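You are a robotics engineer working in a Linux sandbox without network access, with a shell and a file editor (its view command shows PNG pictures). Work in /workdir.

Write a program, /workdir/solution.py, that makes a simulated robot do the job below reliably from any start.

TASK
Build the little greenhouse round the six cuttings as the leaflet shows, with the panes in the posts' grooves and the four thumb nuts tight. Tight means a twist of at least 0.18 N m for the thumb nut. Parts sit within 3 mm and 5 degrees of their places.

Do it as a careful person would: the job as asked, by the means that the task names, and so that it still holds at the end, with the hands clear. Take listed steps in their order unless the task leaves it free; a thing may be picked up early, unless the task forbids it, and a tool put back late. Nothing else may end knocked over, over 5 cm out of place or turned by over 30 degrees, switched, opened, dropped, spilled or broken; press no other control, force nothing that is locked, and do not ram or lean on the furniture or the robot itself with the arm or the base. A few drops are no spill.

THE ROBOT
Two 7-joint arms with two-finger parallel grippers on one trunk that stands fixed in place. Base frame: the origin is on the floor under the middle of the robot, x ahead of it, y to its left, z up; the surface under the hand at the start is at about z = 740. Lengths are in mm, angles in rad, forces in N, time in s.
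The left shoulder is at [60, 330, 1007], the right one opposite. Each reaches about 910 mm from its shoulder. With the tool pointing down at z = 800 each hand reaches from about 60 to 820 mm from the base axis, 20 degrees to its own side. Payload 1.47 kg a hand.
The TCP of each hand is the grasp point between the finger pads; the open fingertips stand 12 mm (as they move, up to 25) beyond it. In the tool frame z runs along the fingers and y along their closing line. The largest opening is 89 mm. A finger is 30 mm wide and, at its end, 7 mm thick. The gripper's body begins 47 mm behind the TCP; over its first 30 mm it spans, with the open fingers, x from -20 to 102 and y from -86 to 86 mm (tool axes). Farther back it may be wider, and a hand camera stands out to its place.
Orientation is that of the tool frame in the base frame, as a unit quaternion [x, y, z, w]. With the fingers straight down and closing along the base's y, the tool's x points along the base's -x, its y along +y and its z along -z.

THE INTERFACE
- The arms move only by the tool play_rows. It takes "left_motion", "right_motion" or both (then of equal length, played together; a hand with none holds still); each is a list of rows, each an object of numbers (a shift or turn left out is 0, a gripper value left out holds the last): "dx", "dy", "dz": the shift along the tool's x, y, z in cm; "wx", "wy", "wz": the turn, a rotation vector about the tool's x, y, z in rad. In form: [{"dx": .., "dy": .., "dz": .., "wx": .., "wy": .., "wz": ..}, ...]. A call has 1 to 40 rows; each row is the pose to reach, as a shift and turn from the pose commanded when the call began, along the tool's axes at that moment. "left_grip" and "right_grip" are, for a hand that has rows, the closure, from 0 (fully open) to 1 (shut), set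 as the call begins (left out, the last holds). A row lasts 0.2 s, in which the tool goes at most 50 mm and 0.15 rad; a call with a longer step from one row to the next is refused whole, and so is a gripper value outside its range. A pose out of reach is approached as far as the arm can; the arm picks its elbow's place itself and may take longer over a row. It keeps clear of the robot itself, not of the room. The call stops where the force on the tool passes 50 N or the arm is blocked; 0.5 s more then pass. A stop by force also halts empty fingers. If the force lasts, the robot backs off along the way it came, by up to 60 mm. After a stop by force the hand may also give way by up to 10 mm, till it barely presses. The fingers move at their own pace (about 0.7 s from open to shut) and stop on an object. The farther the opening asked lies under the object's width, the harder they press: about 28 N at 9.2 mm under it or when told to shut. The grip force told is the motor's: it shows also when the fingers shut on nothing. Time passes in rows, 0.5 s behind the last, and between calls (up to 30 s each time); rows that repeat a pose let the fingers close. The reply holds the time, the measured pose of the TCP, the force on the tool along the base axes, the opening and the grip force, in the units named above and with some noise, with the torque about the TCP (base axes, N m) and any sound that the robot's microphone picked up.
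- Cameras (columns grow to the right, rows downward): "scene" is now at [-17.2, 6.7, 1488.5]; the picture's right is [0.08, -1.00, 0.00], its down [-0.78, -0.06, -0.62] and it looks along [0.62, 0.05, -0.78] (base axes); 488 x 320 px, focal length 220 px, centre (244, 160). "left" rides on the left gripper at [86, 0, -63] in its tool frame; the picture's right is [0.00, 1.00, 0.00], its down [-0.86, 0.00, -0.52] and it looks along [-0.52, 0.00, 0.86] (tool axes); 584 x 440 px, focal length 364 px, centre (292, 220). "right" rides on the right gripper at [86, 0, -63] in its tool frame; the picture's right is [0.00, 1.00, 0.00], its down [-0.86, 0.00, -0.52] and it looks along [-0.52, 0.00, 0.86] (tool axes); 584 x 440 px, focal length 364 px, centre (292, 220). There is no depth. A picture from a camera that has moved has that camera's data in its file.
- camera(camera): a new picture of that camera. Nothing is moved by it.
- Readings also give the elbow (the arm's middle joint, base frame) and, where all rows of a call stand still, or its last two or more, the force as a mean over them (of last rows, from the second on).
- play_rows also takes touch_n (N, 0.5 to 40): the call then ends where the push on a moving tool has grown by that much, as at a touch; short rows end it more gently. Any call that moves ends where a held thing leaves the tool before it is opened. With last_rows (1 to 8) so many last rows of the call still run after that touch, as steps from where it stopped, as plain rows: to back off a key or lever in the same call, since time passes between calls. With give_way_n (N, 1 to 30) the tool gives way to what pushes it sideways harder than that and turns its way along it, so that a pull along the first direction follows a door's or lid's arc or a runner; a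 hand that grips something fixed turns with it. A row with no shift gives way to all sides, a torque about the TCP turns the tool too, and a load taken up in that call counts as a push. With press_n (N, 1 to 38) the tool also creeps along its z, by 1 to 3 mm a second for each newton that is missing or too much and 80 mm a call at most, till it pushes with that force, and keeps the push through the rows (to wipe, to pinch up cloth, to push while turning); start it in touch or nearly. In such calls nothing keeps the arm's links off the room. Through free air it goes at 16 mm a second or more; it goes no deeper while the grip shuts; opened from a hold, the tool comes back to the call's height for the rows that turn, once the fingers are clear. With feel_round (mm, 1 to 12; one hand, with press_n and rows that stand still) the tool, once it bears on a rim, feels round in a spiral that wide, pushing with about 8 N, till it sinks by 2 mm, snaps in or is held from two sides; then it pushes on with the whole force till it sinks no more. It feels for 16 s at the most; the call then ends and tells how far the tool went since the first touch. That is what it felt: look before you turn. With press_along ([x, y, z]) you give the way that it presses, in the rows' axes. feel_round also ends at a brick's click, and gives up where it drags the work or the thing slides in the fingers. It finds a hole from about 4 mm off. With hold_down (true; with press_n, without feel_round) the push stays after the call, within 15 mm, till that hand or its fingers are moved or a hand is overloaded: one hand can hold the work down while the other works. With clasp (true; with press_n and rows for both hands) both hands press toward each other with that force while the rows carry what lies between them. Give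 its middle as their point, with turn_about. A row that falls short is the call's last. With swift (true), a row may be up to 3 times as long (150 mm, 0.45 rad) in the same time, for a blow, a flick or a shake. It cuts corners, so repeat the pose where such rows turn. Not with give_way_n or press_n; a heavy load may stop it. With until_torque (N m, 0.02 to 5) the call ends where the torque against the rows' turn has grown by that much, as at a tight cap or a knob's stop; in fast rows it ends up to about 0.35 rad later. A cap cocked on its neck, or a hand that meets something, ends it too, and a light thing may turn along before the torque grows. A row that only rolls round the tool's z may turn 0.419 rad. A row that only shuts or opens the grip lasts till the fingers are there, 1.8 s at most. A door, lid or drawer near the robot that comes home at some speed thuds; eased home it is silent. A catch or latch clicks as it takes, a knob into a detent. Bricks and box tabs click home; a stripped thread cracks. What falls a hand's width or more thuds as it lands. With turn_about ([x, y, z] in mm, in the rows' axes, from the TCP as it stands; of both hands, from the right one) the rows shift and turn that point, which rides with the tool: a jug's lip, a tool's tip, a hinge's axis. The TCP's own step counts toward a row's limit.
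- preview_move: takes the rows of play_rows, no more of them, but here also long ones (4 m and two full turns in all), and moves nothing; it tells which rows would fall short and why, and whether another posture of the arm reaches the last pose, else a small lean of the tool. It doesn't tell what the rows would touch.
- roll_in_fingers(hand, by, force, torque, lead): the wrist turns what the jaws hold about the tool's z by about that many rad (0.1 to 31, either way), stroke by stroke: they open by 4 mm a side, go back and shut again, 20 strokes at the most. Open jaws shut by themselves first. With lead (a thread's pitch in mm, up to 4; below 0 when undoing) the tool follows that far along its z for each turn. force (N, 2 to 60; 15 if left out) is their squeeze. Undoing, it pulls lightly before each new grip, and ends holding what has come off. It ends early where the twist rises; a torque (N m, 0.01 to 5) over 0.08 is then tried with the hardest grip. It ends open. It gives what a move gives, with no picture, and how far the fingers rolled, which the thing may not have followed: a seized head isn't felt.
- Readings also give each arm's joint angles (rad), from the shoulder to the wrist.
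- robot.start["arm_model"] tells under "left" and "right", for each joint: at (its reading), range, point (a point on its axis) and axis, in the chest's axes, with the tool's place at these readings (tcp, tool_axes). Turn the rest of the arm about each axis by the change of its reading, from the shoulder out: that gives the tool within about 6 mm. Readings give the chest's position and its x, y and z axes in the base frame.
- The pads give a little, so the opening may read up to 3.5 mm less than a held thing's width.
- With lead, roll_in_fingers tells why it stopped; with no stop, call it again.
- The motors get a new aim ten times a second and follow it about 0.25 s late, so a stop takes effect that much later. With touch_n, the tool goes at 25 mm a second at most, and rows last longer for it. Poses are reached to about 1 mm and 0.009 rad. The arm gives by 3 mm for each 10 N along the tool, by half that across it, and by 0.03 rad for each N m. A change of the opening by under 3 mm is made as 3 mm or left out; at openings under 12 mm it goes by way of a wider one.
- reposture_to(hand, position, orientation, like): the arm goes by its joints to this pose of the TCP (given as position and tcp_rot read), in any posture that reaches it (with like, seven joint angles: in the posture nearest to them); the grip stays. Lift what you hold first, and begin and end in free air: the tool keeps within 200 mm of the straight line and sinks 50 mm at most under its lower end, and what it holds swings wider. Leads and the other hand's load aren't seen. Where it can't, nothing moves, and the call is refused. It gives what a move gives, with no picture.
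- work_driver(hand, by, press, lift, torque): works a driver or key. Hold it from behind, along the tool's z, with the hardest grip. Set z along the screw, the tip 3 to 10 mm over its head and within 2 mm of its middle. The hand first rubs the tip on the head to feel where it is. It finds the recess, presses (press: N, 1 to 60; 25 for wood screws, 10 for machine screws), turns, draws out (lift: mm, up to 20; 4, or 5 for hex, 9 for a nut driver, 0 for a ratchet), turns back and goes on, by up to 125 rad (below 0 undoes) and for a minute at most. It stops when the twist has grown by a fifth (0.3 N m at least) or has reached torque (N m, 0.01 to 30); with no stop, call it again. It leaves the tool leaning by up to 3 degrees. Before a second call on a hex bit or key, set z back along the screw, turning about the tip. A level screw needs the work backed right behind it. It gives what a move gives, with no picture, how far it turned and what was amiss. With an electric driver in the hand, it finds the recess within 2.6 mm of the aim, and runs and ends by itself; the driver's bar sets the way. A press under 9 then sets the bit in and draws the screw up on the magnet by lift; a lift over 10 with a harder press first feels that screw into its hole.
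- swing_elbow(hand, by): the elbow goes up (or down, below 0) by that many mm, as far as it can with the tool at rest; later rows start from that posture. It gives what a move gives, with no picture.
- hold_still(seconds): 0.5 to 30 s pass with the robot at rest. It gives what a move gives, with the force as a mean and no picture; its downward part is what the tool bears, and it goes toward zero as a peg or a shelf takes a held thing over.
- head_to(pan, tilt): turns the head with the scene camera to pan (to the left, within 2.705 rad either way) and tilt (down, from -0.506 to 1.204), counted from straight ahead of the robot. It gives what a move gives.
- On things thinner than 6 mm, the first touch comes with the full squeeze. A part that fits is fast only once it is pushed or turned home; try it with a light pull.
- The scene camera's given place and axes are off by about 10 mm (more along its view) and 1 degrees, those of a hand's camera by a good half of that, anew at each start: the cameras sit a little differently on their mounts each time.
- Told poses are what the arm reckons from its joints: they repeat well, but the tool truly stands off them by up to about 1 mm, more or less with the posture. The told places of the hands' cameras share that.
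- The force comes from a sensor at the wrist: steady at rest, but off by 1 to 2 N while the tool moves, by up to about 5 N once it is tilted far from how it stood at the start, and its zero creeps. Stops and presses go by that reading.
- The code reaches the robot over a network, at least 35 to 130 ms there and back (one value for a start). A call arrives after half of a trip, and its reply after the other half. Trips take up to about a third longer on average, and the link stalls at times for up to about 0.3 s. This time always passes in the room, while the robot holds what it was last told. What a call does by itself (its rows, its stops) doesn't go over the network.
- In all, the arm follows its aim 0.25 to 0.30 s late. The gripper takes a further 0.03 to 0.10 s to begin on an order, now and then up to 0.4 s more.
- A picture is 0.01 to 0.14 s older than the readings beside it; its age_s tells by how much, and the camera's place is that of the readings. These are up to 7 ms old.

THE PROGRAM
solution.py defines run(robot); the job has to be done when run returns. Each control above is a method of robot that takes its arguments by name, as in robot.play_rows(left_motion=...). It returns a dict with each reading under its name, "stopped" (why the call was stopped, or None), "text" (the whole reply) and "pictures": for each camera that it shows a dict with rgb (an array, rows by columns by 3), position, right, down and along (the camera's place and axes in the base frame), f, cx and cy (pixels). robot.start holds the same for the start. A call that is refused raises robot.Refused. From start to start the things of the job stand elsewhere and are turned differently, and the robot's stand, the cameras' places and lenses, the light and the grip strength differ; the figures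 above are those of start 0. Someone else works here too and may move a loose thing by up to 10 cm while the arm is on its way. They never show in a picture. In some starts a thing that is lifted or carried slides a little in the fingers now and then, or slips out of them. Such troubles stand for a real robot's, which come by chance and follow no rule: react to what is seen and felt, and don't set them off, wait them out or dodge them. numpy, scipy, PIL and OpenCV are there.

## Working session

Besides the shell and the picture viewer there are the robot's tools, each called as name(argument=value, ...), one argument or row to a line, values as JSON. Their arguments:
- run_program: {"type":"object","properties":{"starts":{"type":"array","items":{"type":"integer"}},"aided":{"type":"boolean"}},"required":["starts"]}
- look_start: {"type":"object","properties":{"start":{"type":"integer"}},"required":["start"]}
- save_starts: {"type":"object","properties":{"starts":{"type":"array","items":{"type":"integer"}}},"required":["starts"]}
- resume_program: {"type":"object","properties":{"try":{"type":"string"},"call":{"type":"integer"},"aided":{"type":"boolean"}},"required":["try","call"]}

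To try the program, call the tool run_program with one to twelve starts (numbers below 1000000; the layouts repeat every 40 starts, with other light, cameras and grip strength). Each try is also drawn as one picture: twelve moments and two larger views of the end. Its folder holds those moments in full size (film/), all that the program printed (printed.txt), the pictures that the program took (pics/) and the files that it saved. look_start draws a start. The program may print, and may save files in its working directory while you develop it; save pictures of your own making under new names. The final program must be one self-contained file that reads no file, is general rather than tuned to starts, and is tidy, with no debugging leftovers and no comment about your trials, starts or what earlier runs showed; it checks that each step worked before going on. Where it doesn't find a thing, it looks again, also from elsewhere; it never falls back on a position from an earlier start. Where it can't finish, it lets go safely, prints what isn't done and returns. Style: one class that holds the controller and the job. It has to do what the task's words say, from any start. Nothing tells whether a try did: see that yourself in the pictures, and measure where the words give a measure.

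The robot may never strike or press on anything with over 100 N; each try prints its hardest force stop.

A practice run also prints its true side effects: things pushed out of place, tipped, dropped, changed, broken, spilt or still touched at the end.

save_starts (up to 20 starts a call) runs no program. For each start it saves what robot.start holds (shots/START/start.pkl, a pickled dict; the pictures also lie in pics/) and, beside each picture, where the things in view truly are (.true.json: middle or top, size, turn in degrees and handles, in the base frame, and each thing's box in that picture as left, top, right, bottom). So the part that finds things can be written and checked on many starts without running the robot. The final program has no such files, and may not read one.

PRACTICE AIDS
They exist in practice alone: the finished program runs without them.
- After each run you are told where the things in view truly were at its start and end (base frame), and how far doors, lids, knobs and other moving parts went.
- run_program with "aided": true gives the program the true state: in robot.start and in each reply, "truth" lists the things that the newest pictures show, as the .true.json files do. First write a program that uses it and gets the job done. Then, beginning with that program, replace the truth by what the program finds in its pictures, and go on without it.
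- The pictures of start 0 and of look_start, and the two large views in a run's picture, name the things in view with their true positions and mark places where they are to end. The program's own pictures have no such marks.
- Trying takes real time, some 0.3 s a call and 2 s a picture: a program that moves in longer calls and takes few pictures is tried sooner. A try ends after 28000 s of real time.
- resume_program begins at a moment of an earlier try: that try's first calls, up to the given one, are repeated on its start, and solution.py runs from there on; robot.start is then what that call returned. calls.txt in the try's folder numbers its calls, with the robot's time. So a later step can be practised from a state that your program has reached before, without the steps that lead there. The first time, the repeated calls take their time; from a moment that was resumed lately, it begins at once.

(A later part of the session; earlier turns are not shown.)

```bash
cd /workdir; cat src/e_job.py | head -620
```

```text
# ---------------------------------------------------------------- the controller and the job

class Setback(Exception):
    """A step didn't work out."""


def new_part(sort, pose, seat=None):
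    return SimpleNamespace(kind=sort, pose=pose, seat=seat, lost=False, parked=0, in_hand=None, as_taken=None, width=None)


def over_board(things):
    return things[things[:, 0, 2] + extents(things)[:, 2] > BOARD_Z + 2]


def astray(base, goal):
    """How far the base's rods are from where they would be at the goal."""
    rods = [(x, y, 0) for x, y in CORNERS]
    return norm((carry(base, rods) - carry(goal, rods))[:, :2], axis=1).max()


def swept(sort, T, way):
    """The room that a part takes up while it is shifted that way."""
    return moved([at(*shift) @ T for shift in np.linspace((0, 0, 0), way, 2 + int(norm(way) / 8))], sort.solid)


def lies_flat(part):
    return part.kind in PANES and abs(part.pose[2, 1]) > 0.7


def board_goal(pose, cost):
    return SimpleNamespace(pose=pose, seat=None, above=LIFT, cost=cost)


class Greenhouse:
    """Moves the arms, keeps track of the parts and builds the greenhouse."""

    def __init__(self, robot):
        self.robot = robot
        self.now = robot.start
        self.mount = {hand: at() for hand in SIDES}
        self.balance = {hand: 1.0 for hand in SIDES}
        self.opening = {hand: OPEN for hand in SIDES}
        self.held = {hand: None for hand in SIDES}
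        self.base = self.base_home = self.board = None
        self.keep_free = solid()
        self.parts = []
        self.holders = []
        self.failed = {hand: [] for hand in SIDES}
        self.upset = False
        self.fixtures = solid((250, 1200, -1500, 1500, 0, 955))
        self.random = np.random.default_rng(0)

    # ------------------------------------------------------------ where things are

    def tcp(self, hand):
        T = at(*self.now[hand + '_position'])
        T[:3, :3] = Rotation.from_quat(self.now[hand + '_tcp_rot']).as_matrix()
        return T

    def roll(self, hand):
        return SIDES[hand] * np.degrees(self.now[hand + '_joint angles'][6])

    def winding(self, hand):
        """How far the upper arm has turned round itself; the farther, the sooner the shoulder meets its limit."""
        return abs(np.degrees(self.now[hand + '_joint angles'][2]))

    def pose(self, part):
        return part.pose if part.seat is None else self.base @ part.seat

    def loose(self, sort):
        return [part for part in self.parts if part.kind is sort and part.seat is None]

    def free_seats(self, sort):
        return [seat for seat in sort.seats if not any(part.seat is seat for part in self.parts)]

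    def solids(self, *but, opaque=False):
        """The parts, apart from those named and those in a hand."""
        but += tuple(self.held.values())
        return joined(*[moved(self.pose(part), part.kind.solid) for part in self.parts
                        if not any(part is other for other in but) and not (opaque and part.kind in PANES)])

    def obstacles(self, *but, squeeze=0.0):
        base = solid() if self.base is None else moved(self.base, BASE.solid)
        return joined(self.fixtures, base, shrunk(self.solids(*but), squeeze))

    def blockers(self, *but):
        """What may hide a part from a camera."""
        return joined(moved(self.base, BASE.solid), self.solids(*but, opaque=True))

    def body(self, hand):
        """The gripper with what it holds, in the tool's frame."""
        part = self.held[hand]
        if part is None:
            return gripper(self.opening[hand])
        return joined(gripper(part.width), moved(part.in_hand, part.kind.solid))

    # ------------------------------------------------------------ moving

    def call(self, control, **arguments):
        """Uses one of the robot's controls and keeps its readings."""
        try:
            reply = getattr(self.robot, control)(**arguments)
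        except self.robot.Refused as why:
            raise Setback(f'{control} was refused: {why}') from why
        if control != 'camera':
            self.now = reply
        return reply

    def play(self, hand, poses, start=None, opening=None, **options):
        """Takes the tool through the poses; returns why it was stopped, or None."""
        if opening is not None:
            self.opening[hand] = opening
            options[hand + '_grip'] = float(np.clip(1 - opening / OPEN, 0, 1))
        poses, start, stopped = list(poses), self.tcp(hand) if start is None else start, None
        while poses and not stopped:
            back, rows = inv(start), []
            while poses and len(rows) < 40 and (not rows or norm(turn_of(back @ poses[0])) < 2.6):
                start = poses.pop(0)
                values = np.r_[carry(back, start[:3, 3]) / 10, turn_of(back @ start)]
                rows.append(dict(zip(('dx', 'dy', 'dz', 'wx', 'wy', 'wz'), values.tolist())))
            stopped = self.call('play_rows', **{hand + '_motion': rows}, **options)['stopped']
        part = self.held[hand]
        if part is not None and ('left the tool' in (stopped or '') or self.now[hand + '_grip_width'] < part.width - 8):
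            self.held[hand], part.pose, part.lost = None, self.tcp(hand) @ part.in_hand, True
            log('SLIP', part.kind.name, part.pose[:3, 3], 'since', self.now['clock'] - DEV.t_shut, 'from', DEV.p_shut)  #D
            raise Setback(f'a {part.kind.name} slipped out')
        return stopped

    def shift(self, hand, way, stride=20.0, start=None, **options):
        """Moves the tool in a straight line without turning it."""
        start = self.tcp(hand) if start is None else start
        count = int(np.ceil(norm(way) / stride))
        return self.play(hand, [at(*(np.multiply(way, k / count))) @ start for k in range(1, count + 1)], start, **options)

    def nudge(self, hand, now, goal, point, stride=10.0, **options):
        """Brings a point of the tool's frame nearest to its place at the goal, in the arm's own whole steps."""
        first, last = (Rotation.from_matrix(T[:3, :3]).as_euler('ZYX', degrees=True) for T in (now, goal))
        turns = np.round(2 * wrap(last - first)) / 2

        def pose(share, way):
            return step(now[:3, 3] + share * way, Rotation.from_euler('ZYX', first + share * turns, degrees=True).as_rotvec())

        way = np.round(carry(goal, point) - carry(pose(1, np.zeros(3)), point))
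        count = int(np.ceil(max(norm(way) / stride, norm(turns) / 4)))
        return self.play(hand, [pose(min(1, (k + 1) / count), way) for k in range(count + 1)], now, **options) if count else None

    def set_fingers(self, hand, opening):
        self.play(hand, [self.tcp(hand)] * 2, opening=opening)
        return self.now[hand + '_grip_width']

    def harm(self, hand, poses, things):
        """How much would come of it if the held part slipped out along these poses of the tool."""
        part = self.held[hand]
        poses = poses @ part.in_hand
        middles, lowest = poses[:, :2, 3] + part.kind.top / 2 * poses[:, :2, 2], bottoms(poses, part.kind.solid)
        reach, tops = extents(things)[:, :2] + 10, things[:, 0, 2] + extents(things)[:, 2]
        below = (abs(middles[:, None] - things[:, 0, :2]) < reach).all(2) & (tops < lowest[:, None] + 5)
        floors = np.where(below, tops, TABLE_Z).max(1)
        brink = np.exp(-np.maximum(middles[:, 0] - self.board[0][0], -40) / 50)
        return (0.3 + 3 * brink + (lowest - floors) / 40 * (1 + 8 * brink) + 2 * (floors > BOARD_Z + 1)).sum()

    def low_ways(self, hand, start, goal, things, tight):
        """Ways that keep the held part low, the most harmless first; it clears things even if it slides in the fingers."""
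        part, body, direct = self.held[hand], self.body(hand), glide(hand, start, goal, 26, 6.5, self.roll(hand))
        ways = []

        def snags(poses):
            slid = moved(at(z=-part.kind.slide) @ poses @ part.in_hand, part.kind.solid)
            return gaps(slid, over_board(things), 5).reshape(len(poses), -1).min(1) < 3

        low, high = np.sort([start[:2, 3], goal[:2, 3]], axis=0) + [(-60, -60), (150, 60)]
        for k in range(40):
            via = direct[self.random.integers(len(direct))].copy()
            via[:2, 3] = self.random.uniform(low, high) if k else via[:2, 3]
            line = np.concatenate([[start], glide(hand, start, via, 25, 6, self.roll(hand)), glide(hand, via, goal, 25, 6, None)])
            line[1:-1, 2, 3] += BOARD_Z + 16 - bottoms(line[1:-1], body)
            todo = np.arange(1, len(line) - 1)
            for _ in range(24):
                todo = todo[tight(line[todo]) | snags(line[todo])] if len(todo) else todo
                line[todo, 2, 3] += 10
            index = np.arange(len(line))
            line[:, 2, 3] = (line[:, 2, 3] - 50 * np.maximum(abs(index - index[:, None]) - 1, 0)).max(1)
            line = [start, *line, goal]
            rows = np.concatenate([np.linspace(A, B, 1 + int(apart(A, B) / 26), endpoint=False) for A, B in zip(line, line[1:])])
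            ways.append((self.harm(hand, rows, things), line[1:-1]))
        return [way for _, way in sorted(ways, key=lambda way: way[0])]

    def route(self, hand, start, goal):
        """Poses that lead to the goal within reach and clear of everything, or None."""
        body, things, empty = self.body(hand), self.obstacles(), self.held[hand] is None
        room = [gap(moved(T, body), things) for T in (start, goal)]
        spare_now, bend_now, _ = np.ravel(arm_state(hand, start))

        def tight(poses):
            need = np.minimum(*[min(0.6 * clear, clear - 1) + 0.15 * norm(poses[:, :2, 3] - T[:2, 3], axis=1)
                                for T, clear in zip((start, goal), room)])
            return gaps(moved(poses, body), things, 15).reshape(len(poses), -1).min(1) < np.minimum(need, 14)

        def passable(poses):
            spare, bend, _ = arm_state(hand, poses)
            return spare.min() >= min(1, spare_now - 1) and bend.min() >= min(15, bend_now - 3) and not tight(poses).any()

        def ways():
            if empty or apart(start, goal) < 130:
                yield []
            if not empty:
                yield from self.low_ways(hand, start, goal, things, tight)
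            for height, lean in itertools.product([*range(820, 1000, 22), 1040, 1100], (False, True)):
                yield [raised(hand, T, height, lean) for T in (start, goal)]
            for lean in (False, True) * 60:
                height = self.random.uniform(850, 1130)
                yield [raised(hand, T, height - self.random.uniform(0, 60), lean, *self.random.uniform((0, -80), (120, 80)))
                       for T in (start, goal)]

        for way in ways():
            stations = [start, *way, goal]
            legs = [(A, B, self.roll(hand) if i < 2 else None)
                    for i, (A, B) in enumerate(zip(stations, stations[1:])) if B is goal or not np.allclose(A, B)]
            if passable(np.concatenate([glide(hand, A, B, 8, 2.5, roll) for A, B, roll in legs])):
                legs = [glide(hand, A, B, *((45, 7.5) if empty else (26, 6.5)), roll) for A, B, roll in legs]
                empty or self.dev_route(hand, start, goal, way, np.concatenate(legs), things)  #D
                return [T for leg in legs for T in [*leg, *leg[-1:]][:None if len(leg) > 2 else -1]] + [goal]
        return None

    def travel(self, hand, goal, opening=None):
        """Takes the tool to the goal round whatever is in the way, with the other hand aside."""
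        self.rest(*(other for other in SIDES if other != hand))
        if self.held[hand] is None and self.winding(hand) > 55 and apart(self.tcp(hand), goal) > 70:
            self.rest(hand)
        self.go(hand, goal, opening)

    def headroom(self, hand):
        """How far the hand has to rise straight up for its part to be free of the board, rods, grooves and pockets."""
        part, things = self.held[hand], self.obstacles()
        if part is None:
            return 0
        body = moved(self.tcp(hand) @ part.in_hand, shrunk(part.kind.solid, 1.5))
        for z in range(0, 200, 3):
            if (gap(moved([at(z=z - 12), at(z=z)], body), things) > 0
                    and gap(moved(at(z=z - part.kind.slide), body), over_board(things)) > 0):
                return z
        return int(LIFT)

    def go(self, hand, goal, opening=None):
        if opening is not None and opening > self.opening[hand] and gap(moved(self.tcp(hand), gripper(opening)), self.obstacles()) < 2:
            self.go(hand, goal)
            return self.set_fingers(hand, opening)
        if opening is not None:
            self.opening[hand] = opening
        rise = self.headroom(hand)
        poses = self.route(hand, at(z=rise) @ self.tcp(hand), goal)
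        if poses is None and self.tcp(hand)[2, 3] < 1000 and reaches(hand, goal):
            rise += 60
            poses = self.route(hand, at(z=rise) @ self.tcp(hand), goal)
        lift = [at(z=z) @ self.tcp(hand) for z in [*range(6, rise, 6), rise, rise] if rise]
        stopped = 'no clear way' if poses is None else self.play(hand, lift + poses, opening=opening)
        if apart(self.tcp(hand), goal) > 10 or norm(turn_of(inv(goal) @ self.tcp(hand))) > 0.06:
            self.failed[hand].append((goal, 8))
            log('  short', goal[:3, 3], goal[:3, 2], goal[:3, 0], np.ravel(arm_state(hand, goal)), (inv(goal) @ self.tcp(hand))[:3, 3], np.degrees(turn_of(inv(goal) @ self.tcp(hand))), np.degrees(self.now[hand + '_joint angles']), self.now['text'][:200].replace('\n', ' '))  #D
            if poses:
                poses = lift + poses
                passed = int(np.argmin([apart(T, self.tcp(hand)) for T in poses]))
                self.play(hand, glide(hand, self.tcp(hand), poses[max(0, passed - 2)], 20, 4, self.roll(hand)))
                if not stopped:
                    self.get_free(hand)
            raise Setback(f'the {hand} hand did not arrive ({stopped or "out of reach"})')

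    def get_free(self, hand):
        """Brings a wrist that is hemmed in by the trunk or the other shoulder forward, as far as there is room."""
        start, body, things = self.tcp(hand), self.body(hand), self.obstacles()
        if carry(start, -WRIST_TO_TCP * UP)[0] > 280:
            return
        for turn, x, z in itertools.product((20, 10, 0), (30, 0), (20, 0, 40)):
            goal = at(x, 0, z) @ about(start[:3, 3], rot('y', turn)) @ start
            poses = glide(hand, start, goal, 10, 3, self.roll(hand))
            if reaches(hand, goal) and gap(moved(poses, body), things) > min(2, gap(moved(start, body), things) - 0.5):
                log('  get free', turn, x, z)  #D
                self.play(hand, poses)
                return

    def rest(self, *hands):
        """Puts hands aside, out of the other's way and of the scene camera's view, and unwinds their shoulders."""
        for hand in hands:
            home = at(330, 500 * SIDES[hand], 1080) @ DOWN
< truncated lines 286-375 >
...       return [view for x, y in spots
                for view in self.look(hand, carry(self.base_home, (x, y * SIDES[hand], BASE_TOP)), distance)]

    def survey(self):
        """Finds the base, the board, the leaflet and all the parts."""
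        views = []
        for hand in SIDES:
            views += self.calibrate(hand)
            self.base_home = self.base
            views += self.scan(hand, 400, ((-110, 40), (-90, 230), (-90, 430), (110, 430), (110, 230)))
        low, high, leaflet = survey_board(views, self.base)
        self.board, self.fixtures = (low, high), joined(leaflet, furniture(low, high))
        log('board', low - self.base[:2, 3], high - self.base[:2, 3], carry(inv(self.base), leaflet[0, 0] - leaflet[0, 1] * 74 - leaflet[0, 3] * 107.5), leaflet[0, 4, 1])  #D
        self.find_missing(views)
        for pane in self.loose(SHORT_PANE) + self.loose(LONG_PANE):
            holders = [block(8, 10, 0, HOLDER_TOP + 3, side * pane.kind.solid[0, 4, 0] * 2 / 3) for side in (1, -1)]
            self.fixtures = joined(self.fixtures, moved(pane.pose, solid(*holders)))
            self.holders.append(levelled(pane.pose, BOARD_Z))

    def missing(self, sort):
        return len(sort.seats) - sum(part.kind is sort for part in self.parts)

    def add(self, sort, T):
        """Takes a sighting for a missing part if nothing else is known to be there."""
        middle = moved(T, solid(block(1, 1, sort.top / 2, sort.top / 2)))
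        twins = [moved(self.pose(part), part.kind.solid[:2]) for part in self.parts if part.kind.colour == sort.colour]
        clear = gap(middle, joined(*twins)) > 3 and gap(middle, self.obstacles()) > -4
        self.missing(sort) and log('  add', sort.name, clear, T[:3, 3] - self.base[:3, 3], tilt_of(T), self.dev_error(sort, T))  #D
        if self.missing(sort) and clear:
            self.parts.append(new_part(sort, T))

    def alike(self, sort):
        """The known things that could be taken for that sort: those of its colour, or else all with straight edges."""
        if sort.colour:
            return joined(*[moved(self.pose(part), sort.solid) for part in self.parts if part.kind is sort])
        bodies = [moved(self.pose(part), part.kind.solid[:2]) for part in self.parts]
        return joined(self.fixtures[:1], moved(self.base, BASE.solid[:1]), *bodies)

    def find(self, sorts, views, low, high, floors=(0,)):
        """Adds the missing parts that the views show between low and high; looks closer at tumbled ones."""
        for sort in [sort for sort in sorts if self.missing(sort) and not (sort in PANES and self.holders)]:
            for T, support in standing(views, sort, low, high, self.alike(sort), self.blockers(), len(floors) > 1):
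                on_board = (T[:2, 3] > self.board[0] + 3).all() and (T[:2, 3] < self.board[1] - 3).all()
                support > 0.25 and self.missing(sort) and log('  standing', sort.name, support, on_board)  #D
                if support > sort.enough and (on_board or sort not in (POT, NUT)):
                    self.add(sort, T)
        for sort in sorts:
            seen = []
            while self.missing(sort) and len(seen) < (6 if sort.colour else 3):
                places = (colour_guesses(views, sort, low, high, self.alike(sort), self.blockers(), floors) if sort.colour else
                          [middle_of(sort, T) for _, T in fallen_guesses(views, sort, low, high, self.alike(sort))])
                places = [place for place in places if all(norm(place - other) > 25 for other in seen)
                          and gap(moved(at(*place), solid(block(1, 1, 0, 1))), self.fixtures) > -4]
                if not places:
                    break
                seen.append(places[0])
                self.study(sort, places[0])

    def study(self, sort, place):
        """Looks closely for a missing part near the place that may lie any way."""
        views = self.look_round(place, 300 if sort in (*PANES, ROOF) else 230)
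        self.dev_study(sort, place, views)  #D
        if len(views) >= 2:
            known, blockers = self.alike(sort), self.blockers()
            T, support, like = (fit_tumbled(views, sort, place, known, blockers, self.random) if sort.colour else
                                fit_fallen(views, sort, place, known, blockers))
            other = turned_over(views, T, blockers) if sort is NUT else None
            T = T if other is None else other
            log('  study', sort.name, len(views), place - self.base[:3, 3], support, like)  #D
            if support > 0.3 and like > 0.2:
                self.add(sort, levelled(T, BOARD_Z) if tilt_of(T) < 4 and abs(T[2, 3] - BOARD_Z) < 3 else T)

    def find_missing(self, views=()):
        """Searches the whole board for missing parts, from nearer if these views don't show them."""
        order = (ROOF, POST, LONG_PANE, SHORT_PANE, POT, NUT)
        low, high = self.board[0] - 45, self.board[1] + 95
        low[1] -= 50
        if views:
            self.find(order, views, low, high)
        if any(map(self.missing, order)):
            spots = [(x, y) for x in (-150, -10) for y in (70, 240, 410)] + [(150, 410), (150, 260)]
            spots = spots + self.random.uniform(-30, 30, 2)
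            self.find(order, self.scan('left', 320, spots) + self.scan('right', 320, spots), low, high, FLOORS)

    def find_lost(self):
        """Looks for each part that was not where it was thought to be, first round about that place."""
        self.dev_refind()  #D
        for part in [part for part in self.parts if part.lost]:
            self.parts = [other for other in self.parts if other is not part]
            place = np.r_[part.pose[:2, 3], BOARD_Z + 20]
            views = self.look_round(place, 340)
            self.dev_study(part.kind, place, views)  #D
            self.find_at_seats(part.kind, views, place)
            self.find([part.kind], views, place[:2] - 170, place[:2] + 170, FLOORS)
            if self.missing(part.kind):
                self.find_missing()

    def find_at_seats(self, sort, views, place):
        """Adds a missing part that has come to rest in or just over a seat near the place."""
        for seat in self.free_seats(sort):
            goal = self.base @ seat
            near = seeing(views, carry(goal, sort.top * UP))
            if near and norm(goal[:2, 3] - place[:2]) < 40 and self.missing(sort):
                T, support = fit_seated(near, sort, goal, self.solids(opaque=True))
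                log('  at seat', sort.name, support, (inv(goal) @ T)[:3, 3], np.degrees(turn_of(inv(goal) @ T)))  #D
                if support > sort.enough:
                    self.parts.append(new_part(sort, T, seat if sort is not NUT and sits(inv(goal) @ T) else None))

    def measure_part(self, part, views, enough=0.22):
        """Refines the pose of a loose part that should be in view.

        The last view has to show it too, unless that sees it edge on or through a pane, which may glare.
        """
        other = turned_over(views, part.pose, self.blockers(part)) if part.kind is NUT else None
        if other is not None:
            part.pose = other
            raise Setback('a thumb nut lies the other way up')
        upright = tilt_of(part.pose) < 3
        slack = (4, 4, 0.5, 0.5, 0.2, 5) if upright else (3, 3, 3, 4, 4, 4)
        edges = part.kind.edges if upright else part.kind.fallen
        T, support = fit(views, edges, part.pose, slack, self.blockers(part), (12, 8, 5, 3, 2))
        last = fit(views[-1:], edges, T, slack, self.blockers(part), (3,))[1]
        veiled = hidden(views[-1].pose[:3, 3], carry(T, edges[:, :3]), self.solids(part), 0).mean() > 0.4
        log('  measure', part.kind.name, support, last, veiled, (T - part.pose)[:3, 3], self.dev_error(part.kind, T))  #D
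        self.dev_draw('measure', views[-1], [(edges, T)])  #D
        if support < enough or apart(T, part.pose) > 8 or last < enough and not (veiled or lies_flat(part)):
            part.lost = True
            raise Setback(f'a {part.kind.name} is not where it was')
        part.pose = T

    def measure_grip(self, hand, view, slack=None):
        """Refines where the held part sits in the fingers."""
        part = self.held[hand]
        T, support = fit_held(view, part.kind, part.in_hand, slack or part.kind.play)
        log('  grip', part.kind.name, support, (T @ inv(part.in_hand))[:3, 3], np.degrees(turn_of(T @ inv(part.in_hand))))  #D
        part.in_hand = T

    def measure_pane(self, hand, near):
        """Holds the pane over bare board on its way to that pose of the tool, and refines where it sits in the fingers."""
        part, things, here = self.held[hand], self.obstacles(), (self.tcp(hand) - near)[:3, 3]
        moves = np.array([*itertools.product(*[range(-300, 301, 20)] * 2, (0, -50, -100), (0, 30, -30, 60, -60))])
        detours = norm(moves[:, :3] - here, axis=1) + 1.3 * norm(moves[:, :3], axis=1) + 2 * abs(moves[:, 3])
        for x, y, z, turn in moves[np.argsort(detours)[:6000]]:
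            T = at(x, y, z) @ about(near[:3, 3], rot('z', turn)) @ near
            eye, (corners, out) = (T @ LENS)[:3, 3], pane_end(T, part.kind, part.in_hand)
            rays = np.vstack([corners + way * out for way in np.arange(-8, 15, 4)]) - eye
            spots = eye + rays * (BOARD_Z + 1 - eye[2]) / rays[:, 2:]
            if ((spots[:, :2] > self.board[0] + 10).all() and (spots[:, :2] < self.board[1] - 10).all()
                    and not hidden(eye, spots + 10 * UP, things, 9).any()
                    and reaches(hand, T) and gap(moved(T, self.body(hand)), things) > 8):
                self.travel(hand, T)
                view = self.snap(hand)
                self.measure_grip(hand, view)
                T, support = fit_pane_end(view, part.kind, part.in_hand)
                log('  end', x, y, z, turn, support, (T @ inv(part.in_hand))[:3, 3], np.degrees(turn_of(T @ inv(part.in_hand)))[1])  #D
                part.in_hand = T if support > 0.3 else part.in_hand
                return

    def base_edges(self):
        """The edges of the base and of the parts on it."""
        return np.vstack([BASE.edges] + [carried(part.seat, part.kind.edges)[::3] for part in self.parts if part.seat is not None])

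    def shows_base(self, views, hand, near=None):
        """Refines the base's pose if the views show it."""
        blockers = joined(shrunk(self.solids(opaque=True), 2.5), self.in_view(hand, views))
        T, support = max((fit(views, self.base_edges(), self.base if near is None else near, (4, 4, 1, 0.1, 0.1, 1.5),
                              blockers, (*wide, 8, 5, 3, 2)) for wide in ((), (18, 12))), key=lambda found: found[1])
        log('  base', support, (T - self.base)[:3, 3], T[:3, 3], swing_twist(T)[1])  #D
        if support > 0.2:
            self.base = T
        return support > 0.2

    def measure_base(self, views, hand):
        if not self.shows_base(views, hand):
            raise Setback('the base is not where it was')

    def in_view(self, hand, views):
        """The held part as it stands in the last view."""
        part = self.held[hand]
        return solid() if part is None or part.kind in PANES else moved(views[-1].tool @ part.in_hand, part.kind.solid)

    def measure_seat(self, hand, goal, views):
        """The held part's place, as exactly as the views show the rod or the grooves that it has to meet."""
        sort, before = self.held[hand].kind, self.base
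        if sort is ROOF:
            return goal
        self.measure_base(views, hand)
        goal = levelled(self.base @ inv(before) @ goal, goal[2, 3])
        if sort is NUT:
            tip = at(*goal[:2, 3], self.base[2, 3] + ROD_TIP)
            T, support = fit(views, ROD_EDGES, tip, (1, 1, 0.3, 0.1, 0.1, 0.1), self.in_view(hand, views), (4, 3, 2))
            log('  rod', support, (T - tip)[:3, 3])  #D
            return at(*(T - tip)[:2, 3]) @ goal
        if sort in PANES:
            ends = []
            for side in (1, -1):
                end = carry(goal, (side * (sort.solid[0, 4, 0] + 1), 0, sort.top))
                post = min((self.base @ seat for seat in POST.seats), key=lambda T: norm(T[:3, 3] - end))
                T, support = fit(views, POST.edges, post, (0.7, 0.7, 0.3, 0.2, 0.2, 2), solid(), (3, 2))
                ends.append(min(carry(T, GROOVES), key=lambda groove: norm(groove - end)))
                log('  groove', support, ends[-1] - end)  #D
            return at(*np.mean(ends, 0)[:2], goal[2, 3]) @ rot('z', bearing(ends[0] - ends[1]))
        return goal

    # ------------------------------------------------------------ choosing grips

    def opening_for(self, part, way):
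        spare = 22 if tilt_of(part.pose) > 3 else 24 if part.kind in PANES else 13
        return min(OPEN, way.span + spare)

    def room_to_take(self, hand, part, way, others):
        """The least clearance while the hand comes at the part, shuts and lifts it."""
        T, wide = part.pose @ way.tool, gripper(self.opening_for(part, way))
        things = joined(others, moved(part.pose, part.kind.solid))
        room = gap(moved(T, wide), things, 8)
        if room < 0 or not reaches(hand, [T @ at(z=-BACK_OFF), at(z=LIFT) @ T]):
            return -np.inf
        return min(room, gap(moved([T @ at(z=-k * BACK_OFF / 3) for k in (1, 2, 3)], wide), things, 8),
                   gap(moved([T, at(z=LIFT / 2) @ T, at(z=LIFT) @ T], gripper(way.width)), others, 8))

    def room_to_put(self, hand, way, goal, things):
        """The least clearance while the hand lowers the part, lets go and backs off."""
        T = goal.pose @ inv(way.in_hand)
        above = at(z=goal.above) @ T
        if not reaches(hand, [above, T @ at(z=-BACK_OFF)]):
            return 0
        loose = gripper(way.width + RELEASE)
        room = gap(moved(T, loose), things, 8)
        if room < 1:
            return 0
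        return min(room, gap(moved([T @ at(z=-k * BACK_OFF / 3) for k in (1, 2, 3)], loose), things, 8),
                   gap(moved([at(z=k * goal.above / 4) @ T for k in (1, 2, 3, 4)], gripper(way.width)), things, 8))

    def plan(self, part, goals, limit, squeeze=0.0, pose=None, but=()):
        """The easiest hand, grip and goal by which the part gets to one of the goals, or None.

        With a squeeze the hand may come that much nearer to the other parts than it should.
        With a pose the plan is made as if the part lay there; the parts in but are left out of account.
        """
        if not goals:
            return None
        others, best = self.obstacles(part, *but, squeeze=squeeze), None
        part = part if pose is None else new_part(part.kind, pose)
        ways = [way for way in part.kind.grips if (way.square or part.kind in PANES or tilt_of(part.pose) < 45)
                and not (way.rough and goals[0].seat is not None)]
        tools, costs = part.pose @ np.array([way.tool for way in ways]), np.array([way.cost for way in ways])
```

```bash
cd /workdir; sed -n 284,378p src/e_job.py
```

```text
        for hand in hands:
            home = at(330, 500 * SIDES[hand], 1080) @ DOWN
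            if apart(self.tcp(hand), home) > 20:
                self.go(hand, home)
            if self.winding(hand) > 20:
                log('  unwind', hand, np.degrees(self.now[hand + '_joint angles']))  #D
                self.call('reposture_to', hand=hand, position=self.now[hand + '_position'],
                          orientation=self.now[hand + '_tcp_rot'], like=REST_POSTURE)

    # ------------------------------------------------------------ looking

    def snap(self, hand):
        """A picture from the hand's camera; its tool is the most exact reading of the tool's pose."""
        view = make_view(self.call('camera', camera=hand)['pictures'][hand], self.mount[hand], self.balance[hand])
        view.tool = view.told @ inv(LENS)
        view.fingers = moved(view.tool, fingers(self.now[hand + '_grip_width']))
        self.dev_view(hand, view)  #D
        return view

    def viewpoint(self, hand, point, distance, turn, slant):
        """A pose of the tool from which its camera sees the point, leaning no more than it must; or None.

        With no slant the camera looks straight down; with the camera's own slant the fingers do.
        """
        toward, things = at(*point) @ rot('z', bearing(point - SHOULDERS[hand])), self.obstacles()
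        for tilt, more in itertools.product((0, 10, -10, 20, -20, 30, 40), (0, 30, 60)):
            T = toward @ rot('y', -tilt) @ rot('z', turn) @ rot('y', slant) @ at(z=distance + more) @ NADIR @ inv(LENS)
            if reaches(hand, [T, T @ at(z=10)]) and gap(moved(T, gripper(OPEN)), things) > 15:
                return T
        return None

    def look(self, hand, point, distance, turns=(0,), slant=0.0):
        """Pictures of the point with the camera turned these ways, as far as the hand gets there."""
        views = []
        for turn in turns:
            T = self.viewpoint(hand, np.array(point, float), distance, turn, slant)
            try:
                if T is not None:
                    self.travel(hand, T, OPEN)
                    views.append(self.snap(hand))
            except Setback:
                pass
        return views

    def look_down(self, hand, part):
        return self.look(hand, middle_of(part.kind, part.pose), 220, (0, 70, -70))

    def look_round(self, point, distance):
        """Pictures of the point from five sides, by the hand that gets round it best; sides that hide it are left out."""
        blockers, tours = shrunk(self.blockers(), 2), []
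        for hand in sorted(SIDES, key=lambda hand: norm(point - SHOULDERS[hand])):
            poses = {turn: self.viewpoint(hand, point, distance, turn, SLANT) for turn in range(-132, 133, 22)}
            turns = [turn for turn, T in poses.items() if T is not None]
            free = [turn for turn in turns if not hidden((poses[turn] @ LENS)[:3, 3], point[None], blockers, 0)[0]]
            tours += [(hand, free, min(len(free), 10)), (hand, turns, min(len(turns), 10) / 4)]
        hand, turns, _ = max(tours, key=lambda tour: tour[2])
        chosen = np.unique(np.round(np.linspace(0, len(turns) - 1, min(5, len(turns)))))
        return self.look(hand, point, distance, [turns[int(k)] for k in chosen], SLANT)

    def spot(self):
        """The base's rough place, from the scene camera."""
        self.rest(*SIDES)
        for pan, tilt in ((0, 0.85), (0.3, 0.8), (-0.3, 0.8), (0, 0.65), (0, 1.0)):
            self.call('head_to', pan=pan, tilt=tilt)
            yield from spot_base(make_view(self.call('camera', camera='scene')['pictures']['scene'], at()))

    def sight_base(self, views, near):
        """The base's pose and its support, from anywhere round a rough place."""
        top = BASE.edges if self.free_seats(ROOF) else carried(ROOF.seats[0], ROOF.edges)
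        T = top_guesses(views, top, near[:2, 3] - 230, near[:2, 3] + 230, range(-12, 13, 2), 2.0, 1)[0]
        return fit(views, top, T, (20, 20, 20, 3, 3, 3), solid())

    def calibrate(self, hand):
        """Finds how the hand's camera sits on its mount, and with that the base; returns the pictures."""
        for rough in self.spot() if self.base is None else [self.base] * 2:
            views = self.look(hand, carry(rough, BASE_TOP * UP), 400, (0, -100, -50, 50, 100))
            sightings = [(view, *self.sight_base([view], rough)) for view in views]
            sightings = [(view, T) for view, T, support in sightings if support > 0.3]
            if len(sightings) >= 3:
                mount, base, scatter = solve_mount(*zip(*sightings))
                log('calibrate', hand, len(sightings), scatter, base[:3, 3])  #D
                if scatter < 2.5:
                    self.mount[hand], self.base = mount, levelled(base, BOARD_Z)
                    for view in views:
                        view.pose = view.told @ mount
                    self.balance[hand] = white_balance(views, self.base)
                    views[0].image *= self.balance[hand]
                    return views[:1]
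        raise Setback('the base was not found')

    def scan(self, hand, distance, spots):
        return [view for x, y in spots
                for view in self.look(hand, carry(self.base_home, (x, y * SIDES[hand], BASE_TOP)), distance)]

    def survey(self):
```

```bash
cd /workdir; sed -n 620,960p src/e_job.py
```

```text
        tools, costs = part.pose @ np.array([way.tool for way in ways]), np.array([way.cost for way in ways])
        poses, more = np.array([goal.pose for goal in goals]), np.array([goal.cost for goal in goals])
        options = [(cost, hand, way) for hand in SIDES for cost, way in zip(costs + self.effort(hand, tools), ways)]
        for cost, hand, way in sorted(options, key=lambda option: option[0]):
            if cost + more.min() >= limit:
                break
            room = self.room_to_take(hand, part, way, others) + squeeze / 4
            if room < 1:
                continue
            ends = poses @ inv(way.in_hand)
            usable = (cost + more < limit) & (bottoms(ends, fingers(way.width)[::7]) > BOARD_Z + 1)
            totals = np.full(len(goals), np.inf)
            totals[usable] = cost + self.effort(hand, ends[usable]) + more[usable] + 3 / room
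            for k in np.argsort(totals)[:40]:
                other = self.room_to_put(hand, way, goals[k], others) if totals[k] + 0.4 < limit else 0
                if other >= 1 and totals[k] + 3 / other < limit:
                    limit = totals[k] + 3 / other
                    best = SimpleNamespace(cost=limit, part=part, hand=hand, way=way, goal=goals[k])
        return best

    def mishaps(self, hand, poses):
        """For each pose, the weight of the hand's failures in poses like it."""
        costs = np.zeros(len(poses))
        for T, weight in self.failed[hand]:
            alike = np.einsum('ij,nij->n', T[:3, :3], poses[:, :3, :3]) > 1 + 2 * np.cos(np.radians(4 * weight))
            costs += weight * (alike & (norm(poses[:, :3, 3] - T[:3, 3], axis=1) < 20 * weight))
        return costs

    def effort(self, hand, poses):
        return strain(hand, poses) + self.mishaps(hand, poses)

    def seat_goals(self, sort, seats):
        return [SimpleNamespace(pose=levelled(self.base, BOARD_Z) @ seat @ rot('z', turn), seat=seat, above=sort.above, cost=0.0)
                for seat in seats for turn in sort.turns]

    def holder_goals(self, pane, but=()):
        return [board_goal(T @ rot('z', turn), 0.0) for T in self.holders for turn in (0, 180)
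                if gap(moved(T, pane.kind.solid), self.solids(pane, *but)) > 8]

    def parking_goals(self, part, hand=None, but=()):
        """Free spots on the board near the part, within easy reach of the hand or else of the one nearest to a seat."""
        low, high = self.board
        lying = part.kind.lying if tilt_of(part.pose) > 45 else []
        radius = 50 if lying else norm(part.kind.solid[:, 4, :2], axis=1).max()
        hx, hy = (55, radius) if part.kind in PANES else (radius, radius)
        spots = np.array([(x, y, BOARD_Z) for x in np.arange(low[0] + hx + 8, high[0] - hx, 15)
                          for y in np.arange(low[1] + hy + 8, high[1] - hy - 8, 15)])
        columns = solid(*[block(hx, hy, BOARD_Z + 3, BOARD_Z + 200, x, y) for x, y, _ in spots])
        things = joined(self.obstacles(part), shrunk(self.keep_free, -18))
        room = gaps(columns, over_board(things), 45)
        seats = [(self.base @ seat)[:3, 3] for seat in self.free_seats(part.kind)]
        hand = hand or min(SIDES, key=lambda hand: min(norm(seat - SHOULDERS[hand]) for seat in seats))
        far = norm((spots - SHOULDERS[hand])[:, :2], axis=1)
        costs = norm(spots - part.pose[:3, 3], axis=1) / 300 + ((45 - room) / 20) ** 2 + np.maximum(0, far - 650) / 10
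        chosen = []
        for k in np.argsort(costs):
            if room[k] > 8 and len(chosen) < 6 and all(norm(spots[k] - spots[other]) > 50 for other in chosen):
                chosen.append(k)
        if part.kind in PANES:
            return self.holder_goals(part, but) + [
                board_goal(at(*spots[k]) @ rot('z', turn) @ at(y=np.sign(tilt) * 47) @ rot('x', tilt), costs[k] + 15)
                for k in chosen for turn in (90, -90) for tilt in (25, -25, 50, -50)]
        stands = [(at(), 0)] + (part.kind.stands if tilt_of(part.pose) > 35 else [])
        goals = []
        for k in chosen:
            places = [at(*spots[k]) @ rot('z', turn) for turn in range(0, 360, 30)]
            upright = [board_goal(T @ stand, costs[k] + cost) for T in places for stand, cost in stands]
            goals += upright
            for T in places if lying and k in chosen[:4] else []:
                later = self.plan(part, upright, 24, pose=T @ lying[0][0])
                goals += [board_goal(T @ pose, later.cost + cost) for pose, cost in lying if later]
            if part.kind is NUT and tilt_of(part.pose) > 135:
                goals += [board_goal(T @ at(z=-4) @ NUT_OVER, costs[k] + 40) for T in places]
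        return goals

    def rod_of(self, nut):
        """The seat, in a list, of the rod on which the nut stands."""
        return [seat for seat in self.free_seats(NUT) if apart(self.base @ seat, nut.pose) < 14
                and norm((self.base @ seat - nut.pose)[:2, 3]) < 4]

    def next_move(self, parts, seats, but=()):
        """The easiest move of a part to a seat, or else to a spot from which it can be taken better."""
        best = None
        for part in parts:
            if part.kind is NUT and self.rod_of(part):
                return self.plan(part, self.seat_goals(NUT, self.rod_of(part)), 50)
            if seats and (tilt_of(part.pose) < 6 or part.kind is ROOF):
                limit = best.cost if best else 9 if part.kind in (POT, POST, NUT) and not part.parked else 50
                best = self.plan(part, self.seat_goals(part.kind, seats), limit, but=but) or best
        for squeeze in (0, 2, 4):
            for part in parts if best is None else []:
                goals = self.parking_goals(part, but=but) if part.parked < 4 and not (squeeze and part.kind in PANES) else []
                best = self.plan(part, goals, best.cost if best else 60, squeeze, but=but) or best
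        best and log('move', best.part.kind.name, best.hand, 'seat' if best.goal.seat is not None else 'park %.0f' % tilt_of(best.goal.pose), 'lean', best.way.lean, best.cost, best.way.cost, best.part.pose[:3, 3] - self.base[:3, 3], tilt_of(best.part.pose), best.goal.pose[:3, 3] - self.base[:3, 3])  #D
        return best

    # ------------------------------------------------------------ taking and putting

    def take(self, hand, part, way):
        """Comes at the part under the camera's eye and grips it."""
        near, views = part.pose @ way.tool @ at(z=-BACK_OFF), []
        attempt = (part.pose @ way.tool, 2)
        self.failed[hand].append(attempt)
        if part.kind is NUT:
            views = self.look_from(hand, [near @ rot('z', turn) for turn in (90, -90, 60, -60)], 1)
        elif lies_flat(part):
            views = self.look_down(hand, part)
        elif part.kind in PANES:
            views = self.look_from(hand, [near @ at(y=side) for side in (50, -50)], 1)
        self.travel(hand, near, self.opening_for(part, way))
        views.append(self.snap(hand))
        self.measure_part(part, views)
        self.nudge(hand, views[-1].tool, part.pose @ way.tool @ at(z=10 - BACK_OFF), np.zeros(3))
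        blocked = self.nudge(hand, self.tcp(hand), part.pose @ way.tool, np.zeros(3), 5, touch_n=5)
        views.append(self.snap(hand))
        self.measure_part(part, views)
        off = (inv(views[-1].tool) @ part.pose @ way.tool)[:3, 3]
        if blocked and off[2] > 5:
            raise Setback(f'the hand met something on its way to a {part.kind.name}')
        if blocked or norm(off) > 0.8:
            self.nudge(hand, views[-1].tool, part.pose @ way.tool @ at(z=-off[2] - 1 if blocked else 0), np.zeros(3), 2)
        width = self.set_fingers(hand, 0)
        log('  shut', width, off, 'BLOCKED' if blocked else '', self.now[hand + '_wrist_force'])  #D
        if not way.width - 4 < width < way.width + (3 if way.square else 12):
            part.lost = True
            raise Setback(f'a {part.kind.name} was not gripped')
        self.failed[hand] = [failure for failure in self.failed[hand] if failure is not attempt]
        view = self.snap(hand)
        off = (inv(view.tool) @ part.pose @ way.tool)[:3, 3]
        self.held[hand], part.in_hand, part.width = part, at(off[0], 0, off[2]) @ way.in_hand, way.width
        part.as_taken = part.in_hand
        if part.kind is NUT:
            self.measure_grip(hand, view, (2, 0.5, 0.01, 0.01, 0.01, 0.01))
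        DEV.t_shut, DEV.p_shut = self.now['clock'], part.pose[:3, 3].copy()  #D

    def let_go(self, hand):
        """Opens the fingers a little and draws the hand back."""
        part, self.held[hand] = self.held[hand], None
        part.pose = self.tcp(hand) @ part.in_hand
        self.set_fingers(hand, part.width + RELEASE)
        self.back_off(hand)

    def back_off(self, hand):
        self.shift(hand, -BACK_OFF * self.tcp(hand)[:3, 2], 12)

    def height(self, hand, goal):
        """How far the held part is above its place."""
        return (self.tcp(hand) @ self.held[hand].in_hand)[2, 3] - goal[2, 3]

    def line_up(self, hand, view, goal, height):
        """Brings the held part to a height over its place; tells how far off it was sideways, or None if it touched."""
        part = self.held[hand]
        if part.kind is NUT:
            goal = goal @ rot('z', swing_twist(inv(goal) @ view.tool @ part.in_hand)[1])
        off = inv(goal) @ view.tool @ part.in_hand
        log('  off', off[:3, 3], np.degrees(turn_of(off)))  #D
        self.dev_draw('hover', view, [(part.kind.edges, view.tool @ part.in_hand), (BASE.edges, self.base)] + [(p.kind.edges, self.pose(p)) for p in self.parts if p.seat is not None and p.kind in (POST, ROOF)])  #D
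        guard = {'touch_n': 5} if part.kind in PANES else {}
        touched = self.nudge(hand, view.tool, at(z=height) @ goal @ inv(part.in_hand), part.in_hand[:3, 3], 8, **guard)
        return None if touched else abs(off[:2, 3]).max()

    def park(self, hand, goal):
        """Sets the held part down on the board, or a pane between its holders."""
        part = self.held[hand]
        slot = part.kind in PANES and tilt_of(goal) < 5
        hover = HOLDER_TOP + part.kind.slide if slot else 10
        self.travel(hand, at(z=hover + 6) @ goal @ inv(part.in_hand))
        for aside, turn in SLOT_PROBES:
            view = self.snap(hand)
            if part.kind not in PANES:
                self.measure_grip(hand, view)
            self.line_up(hand, view, goal @ at(y=aside) @ rot('z', turn), hover)
            self.shift(hand, -(hover + 6) * UP, 2, touch_n=3)
            if slot and self.height(hand, goal) > HOLDER_TOP - 2.5:
                self.press(hand, goal, 2)
                self.shift(hand, -(self.height(hand, goal) + 4) * UP, 2, touch_n=4)
            log('  parked', self.height(hand, goal))  #D
            if not slot or self.height(hand, goal) < HOLDER_TOP - 2.5:
                break
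            self.shift(hand, 5 * UP)
        self.let_go(hand)
        part.pose, part.parked = levelled(part.pose, BOARD_Z) if tilt_of(goal) < 45 else goal, part.parked + 1
        if part.kind in (POST, *PANES) or part.kind is NUT and tilt_of(goal) > 45:
            part.lost = self.upset = True
        else:
            self.measure_part(part, [self.snap(hand)])

    def square_up(self, hand):
        """Presses the held pane's lower edge on a free stretch of the board, which turns it straight in the fingers."""
        part, things, (low, high) = self.held[hand], over_board(self.obstacles()), self.board
        here, half = levelled(self.tcp(hand) @ part.in_hand, BOARD_Z), part.kind.solid[0, 4, 0]
        moves = itertools.product(*[range(-405, 406, 15)] * 2, range(-90, 91, 30))
        for x, y, turn in sorted(moves, key=lambda move: np.hypot(*move[:2]) + abs(move[2])):
            goal = at(x, y) @ here @ rot('z', turn)
            ends, T = carry(goal, [(half, 0, 0), (-half, 0, 0)])[:, :2], goal @ inv(part.as_taken)
            if ((ends > low + (60, 15)).all() and (ends < high - 15).all()
                    and gap(moved([T, at(z=40) @ T], self.body(hand)), things) > 12 and reaches(hand, [T, at(z=40) @ T])):
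                part.in_hand = part.as_taken
                self.travel(hand, at(z=40) @ T)
                self.shift(hand, -48 * UP, 2.5, touch_n=14)
                slid = self.press(hand, goal)
                log('  squared', x, y, turn, slid)  #D
                part.in_hand = part.in_hand @ at(z=-max(slid, 0))
                self.shift(hand, 30 * UP, 5)
                return

    def set_aside(self, hand):
        """Parks the held part with the grip that the hand has on it."""
        part = self.held[hand]
        if part.kind in PANES:
            self.square_up(hand)
        part.pose, things = self.tcp(hand) @ part.in_hand, self.obstacles()
        goals = self.parking_goals(part, hand)
        costs = [goal.cost + strain(hand, goal.pose @ inv(part.in_hand))[0] for goal in goals]
        for k in np.argsort(costs)[:300]:
            if self.room_to_put(hand, part, board_goal(at(z=6) @ goals[k].pose, 0), things) >= 1:
                return self.park(hand, goals[k].pose)
        raise Setback(f'there is no place to set a {part.kind.name} down')

    def enter(self, hand, goal):
        """Tries to start the held part into its seat; draws back if it meets a rim."""
        sort, start = self.held[hand].kind, self.height(hand, goal)
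        stopped = self.shift(hand, (sort.entry - sort.entered - 1.5 - start) * UP, 1.5, touch_n=3)
        depth = sort.entry - self.height(hand, goal)
        log('  enter', stopped, depth, self.now[hand + '_wrist_force'])  #D
        if not stopped or depth >= sort.entered - 1:
            return True
        self.shift(hand, np.round(max(depth + sort.hover, 4)) * UP, 3)
        return False

    def feel_in(self, hand, goal):
        """Lowers a pane into its grooves in small steps, since a firm push on one end would turn it in the fingers.

        If an end meets its post, the pane is drawn back; told are that end, as 0 or 1, and the depth reached.
        """
        part, free = self.held[hand], self.call('hold_still', seconds=0.5)
        while self.height(hand, goal) > part.kind.entry - part.kind.entered:
            self.play(hand, [at(z=-2) @ self.tcp(hand)] * 4)
            force, torque = (np.subtract(self.now[hand + name], free[hand + name]) for name in ('_wrist_force', '_wrist_torque'))
            if force[2] > 1.3:
                torque = 1000 * torque - np.cross(self.tcp(hand)[:3, :3] @ part.in_hand[:3, 3], force)
                depth = part.kind.entry - self.height(hand, goal)
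                log('  enter blocked', depth, force, 'at', -torque @ goal[:3, 1] / force[2])  #D
                self.shift(hand, np.round(max(depth + part.kind.hover, 5)) * UP, 3)
                return int(torque @ goal[:3, 1] > 0), depth
        log('  enter free')  #D
        return None, part.kind.entered

    def press(self, hand, goal, radius=0, rock=0):
        """Presses the held part down lightly while moving and rocking it round; tells how far above its place it ends."""
        start = self.tcp(hand)
        places = [at(radius * x, radius * y) @ about(start[:3, 3], step((0, 0, 0), np.radians(rock) * np.array([-y, x, x * y])))
                  @ start for x, y in (ROUND if radius or rock else [(0, 0)] * 3) for _ in range(2)]
        self.play(hand, places, start, press_n=2.5, press_along=(-start[2, :3]).tolist())
        log('  press', radius, rock, self.height(hand, goal), (self.tcp(hand) - start)[:3, 3], self.now[hand + '_wrist_force'])  #D
        return self.height(hand, goal)

    def look_from(self, hand, poses, count=9, opening=None):
        """Pictures from the first few of these poses of the tool that are within reach and clear."""
        views = []
        for T in poses:
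            within = reaches(hand, T) and self.mishaps(hand, T[None])[0] < 8
            if within and len(views) < count and gap(moved(T, self.body(hand)), self.obstacles()) > 4:
                self.travel(hand, T, opening)
                views.append(self.snap(hand))
        return views

    def aim(self, hand, goal, views, probe):
        """Lines the held part up just over its seat, off it by the probe; returns the seat as last seen."""
        sort = self.held[hand].kind
        for look in range(4):
            views[3:] = [self.snap(hand)]
            if sort not in PANES:
                self.measure_grip(hand, views[-1])
            goal = self.measure_seat(hand, goal, views)
            off = self.line_up(hand, views[-1], goal @ probe, sort.entry + sort.hover)
            if off is None:
                raise Setback(f'a {sort.name} has shifted in the fingers')
            if off < 0.8 and look:
                break
        return goal

    def insert(self, hand, goal):
        """Starts the held part into its seat, or brings a nut over its rod; returns the seat as last seen."""
        part = self.held[hand]
        above = at(z=part.kind.above) @ goal @ inv(part.in_hand)
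        views = self.look_from(hand, [above @ rot('z', turn) for turn in (90, -90, 60, -60)], int(part.kind is NUT))
        self.travel(hand, above)
        for probe in PROBES:
            goal = self.aim(hand, goal, views, at(*probe))
            if part.kind is NUT or self.enter(hand, goal):
                return goal
        raise Setback(f'a {part.kind.name} does not go into its seat')

    def insert_pane(self, hand, goal, views):
        """Starts the held pane into its grooves; each try is aimed where the touches so far leave the best chance."""
        part = self.held[hand]
        half, above = part.kind.solid[0, 4, 0], at(z=part.kind.above) @ goal @ inv(part.in_hand)
        for again, doubt in enumerate((1.8, 2, 2.5, 3.5)):
            if again:
                self.square_up(hand)
            if sees_end(half, part.in_hand):
                self.measure_pane(hand, above)
            self.travel(hand, at(z=part.kind.above) @ goal @ inv(part.in_hand))
            errors = self.random.normal(0, (doubt, 0.8, 0.8), (5000, 3))
            for _ in range(4):
                along, first, second = max(PANE_PROBES, key=lambda probe: clears(errors + probe).all(0).sum())
                log('  probe', along, first, second, len(errors))  #D
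                goal = self.aim(hand, goal, views, step((along, (first + second) / 2, 0), (first - second) / (2 * half) * UP))
                end, depth = self.feel_in(hand, goal)
                if end is None:
                    return goal
                if depth < -3:
                    break
                errors = errors[~clears(errors + self.random.normal((along, first, second), 0.3, errors.shape))[end]]
        raise Setback(f'a {part.kind.name} does not go into its grooves')

    def settle(self, hand, goal):
        """Works the held part down until it sits, or a nut until it stands on its thread.

        A part that has slid in the fingers may seem to stop a little short; the picture afterwards decides.
        """
        sort = self.held[hand].kind
        low, force = (8.0, 4) if sort is NUT else (2.3, 9)
        for attempt, (radius, rock) in enumerate(JIGGLES):
            if radius or rock:
                self.press(hand, goal, *((max(radius, 1), 0) if sort is NUT else (radius, rock)))
            if attempt == 0 or self.height(hand, goal) > low:
                stopped = self.shift(hand, -(self.height(hand, goal) + 4) * UP, 4, touch_n=force)
                log('  touched', stopped, self.height(hand, goal), self.now[hand + '_wrist_force'])  #D
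            if self.press(hand, goal) >= low and attempt == 1 and sort not in PANES:
                self.measure_grip(hand, self.snap(hand))
            if self.height(hand, goal) < low:
                return
        if self.height(hand, goal) > (10.5 if sort is NUT else sort.slide + 2 if sort in PANES else 12):
            raise Setback(f'a {sort.name} does not go home')

    def tighten(self, hand, goal):
        """Rolls the nut that stands on its rod down until it is tight, and leaves it."""
        part, self.held[hand] = self.held[hand], None
        part.lost = True
```

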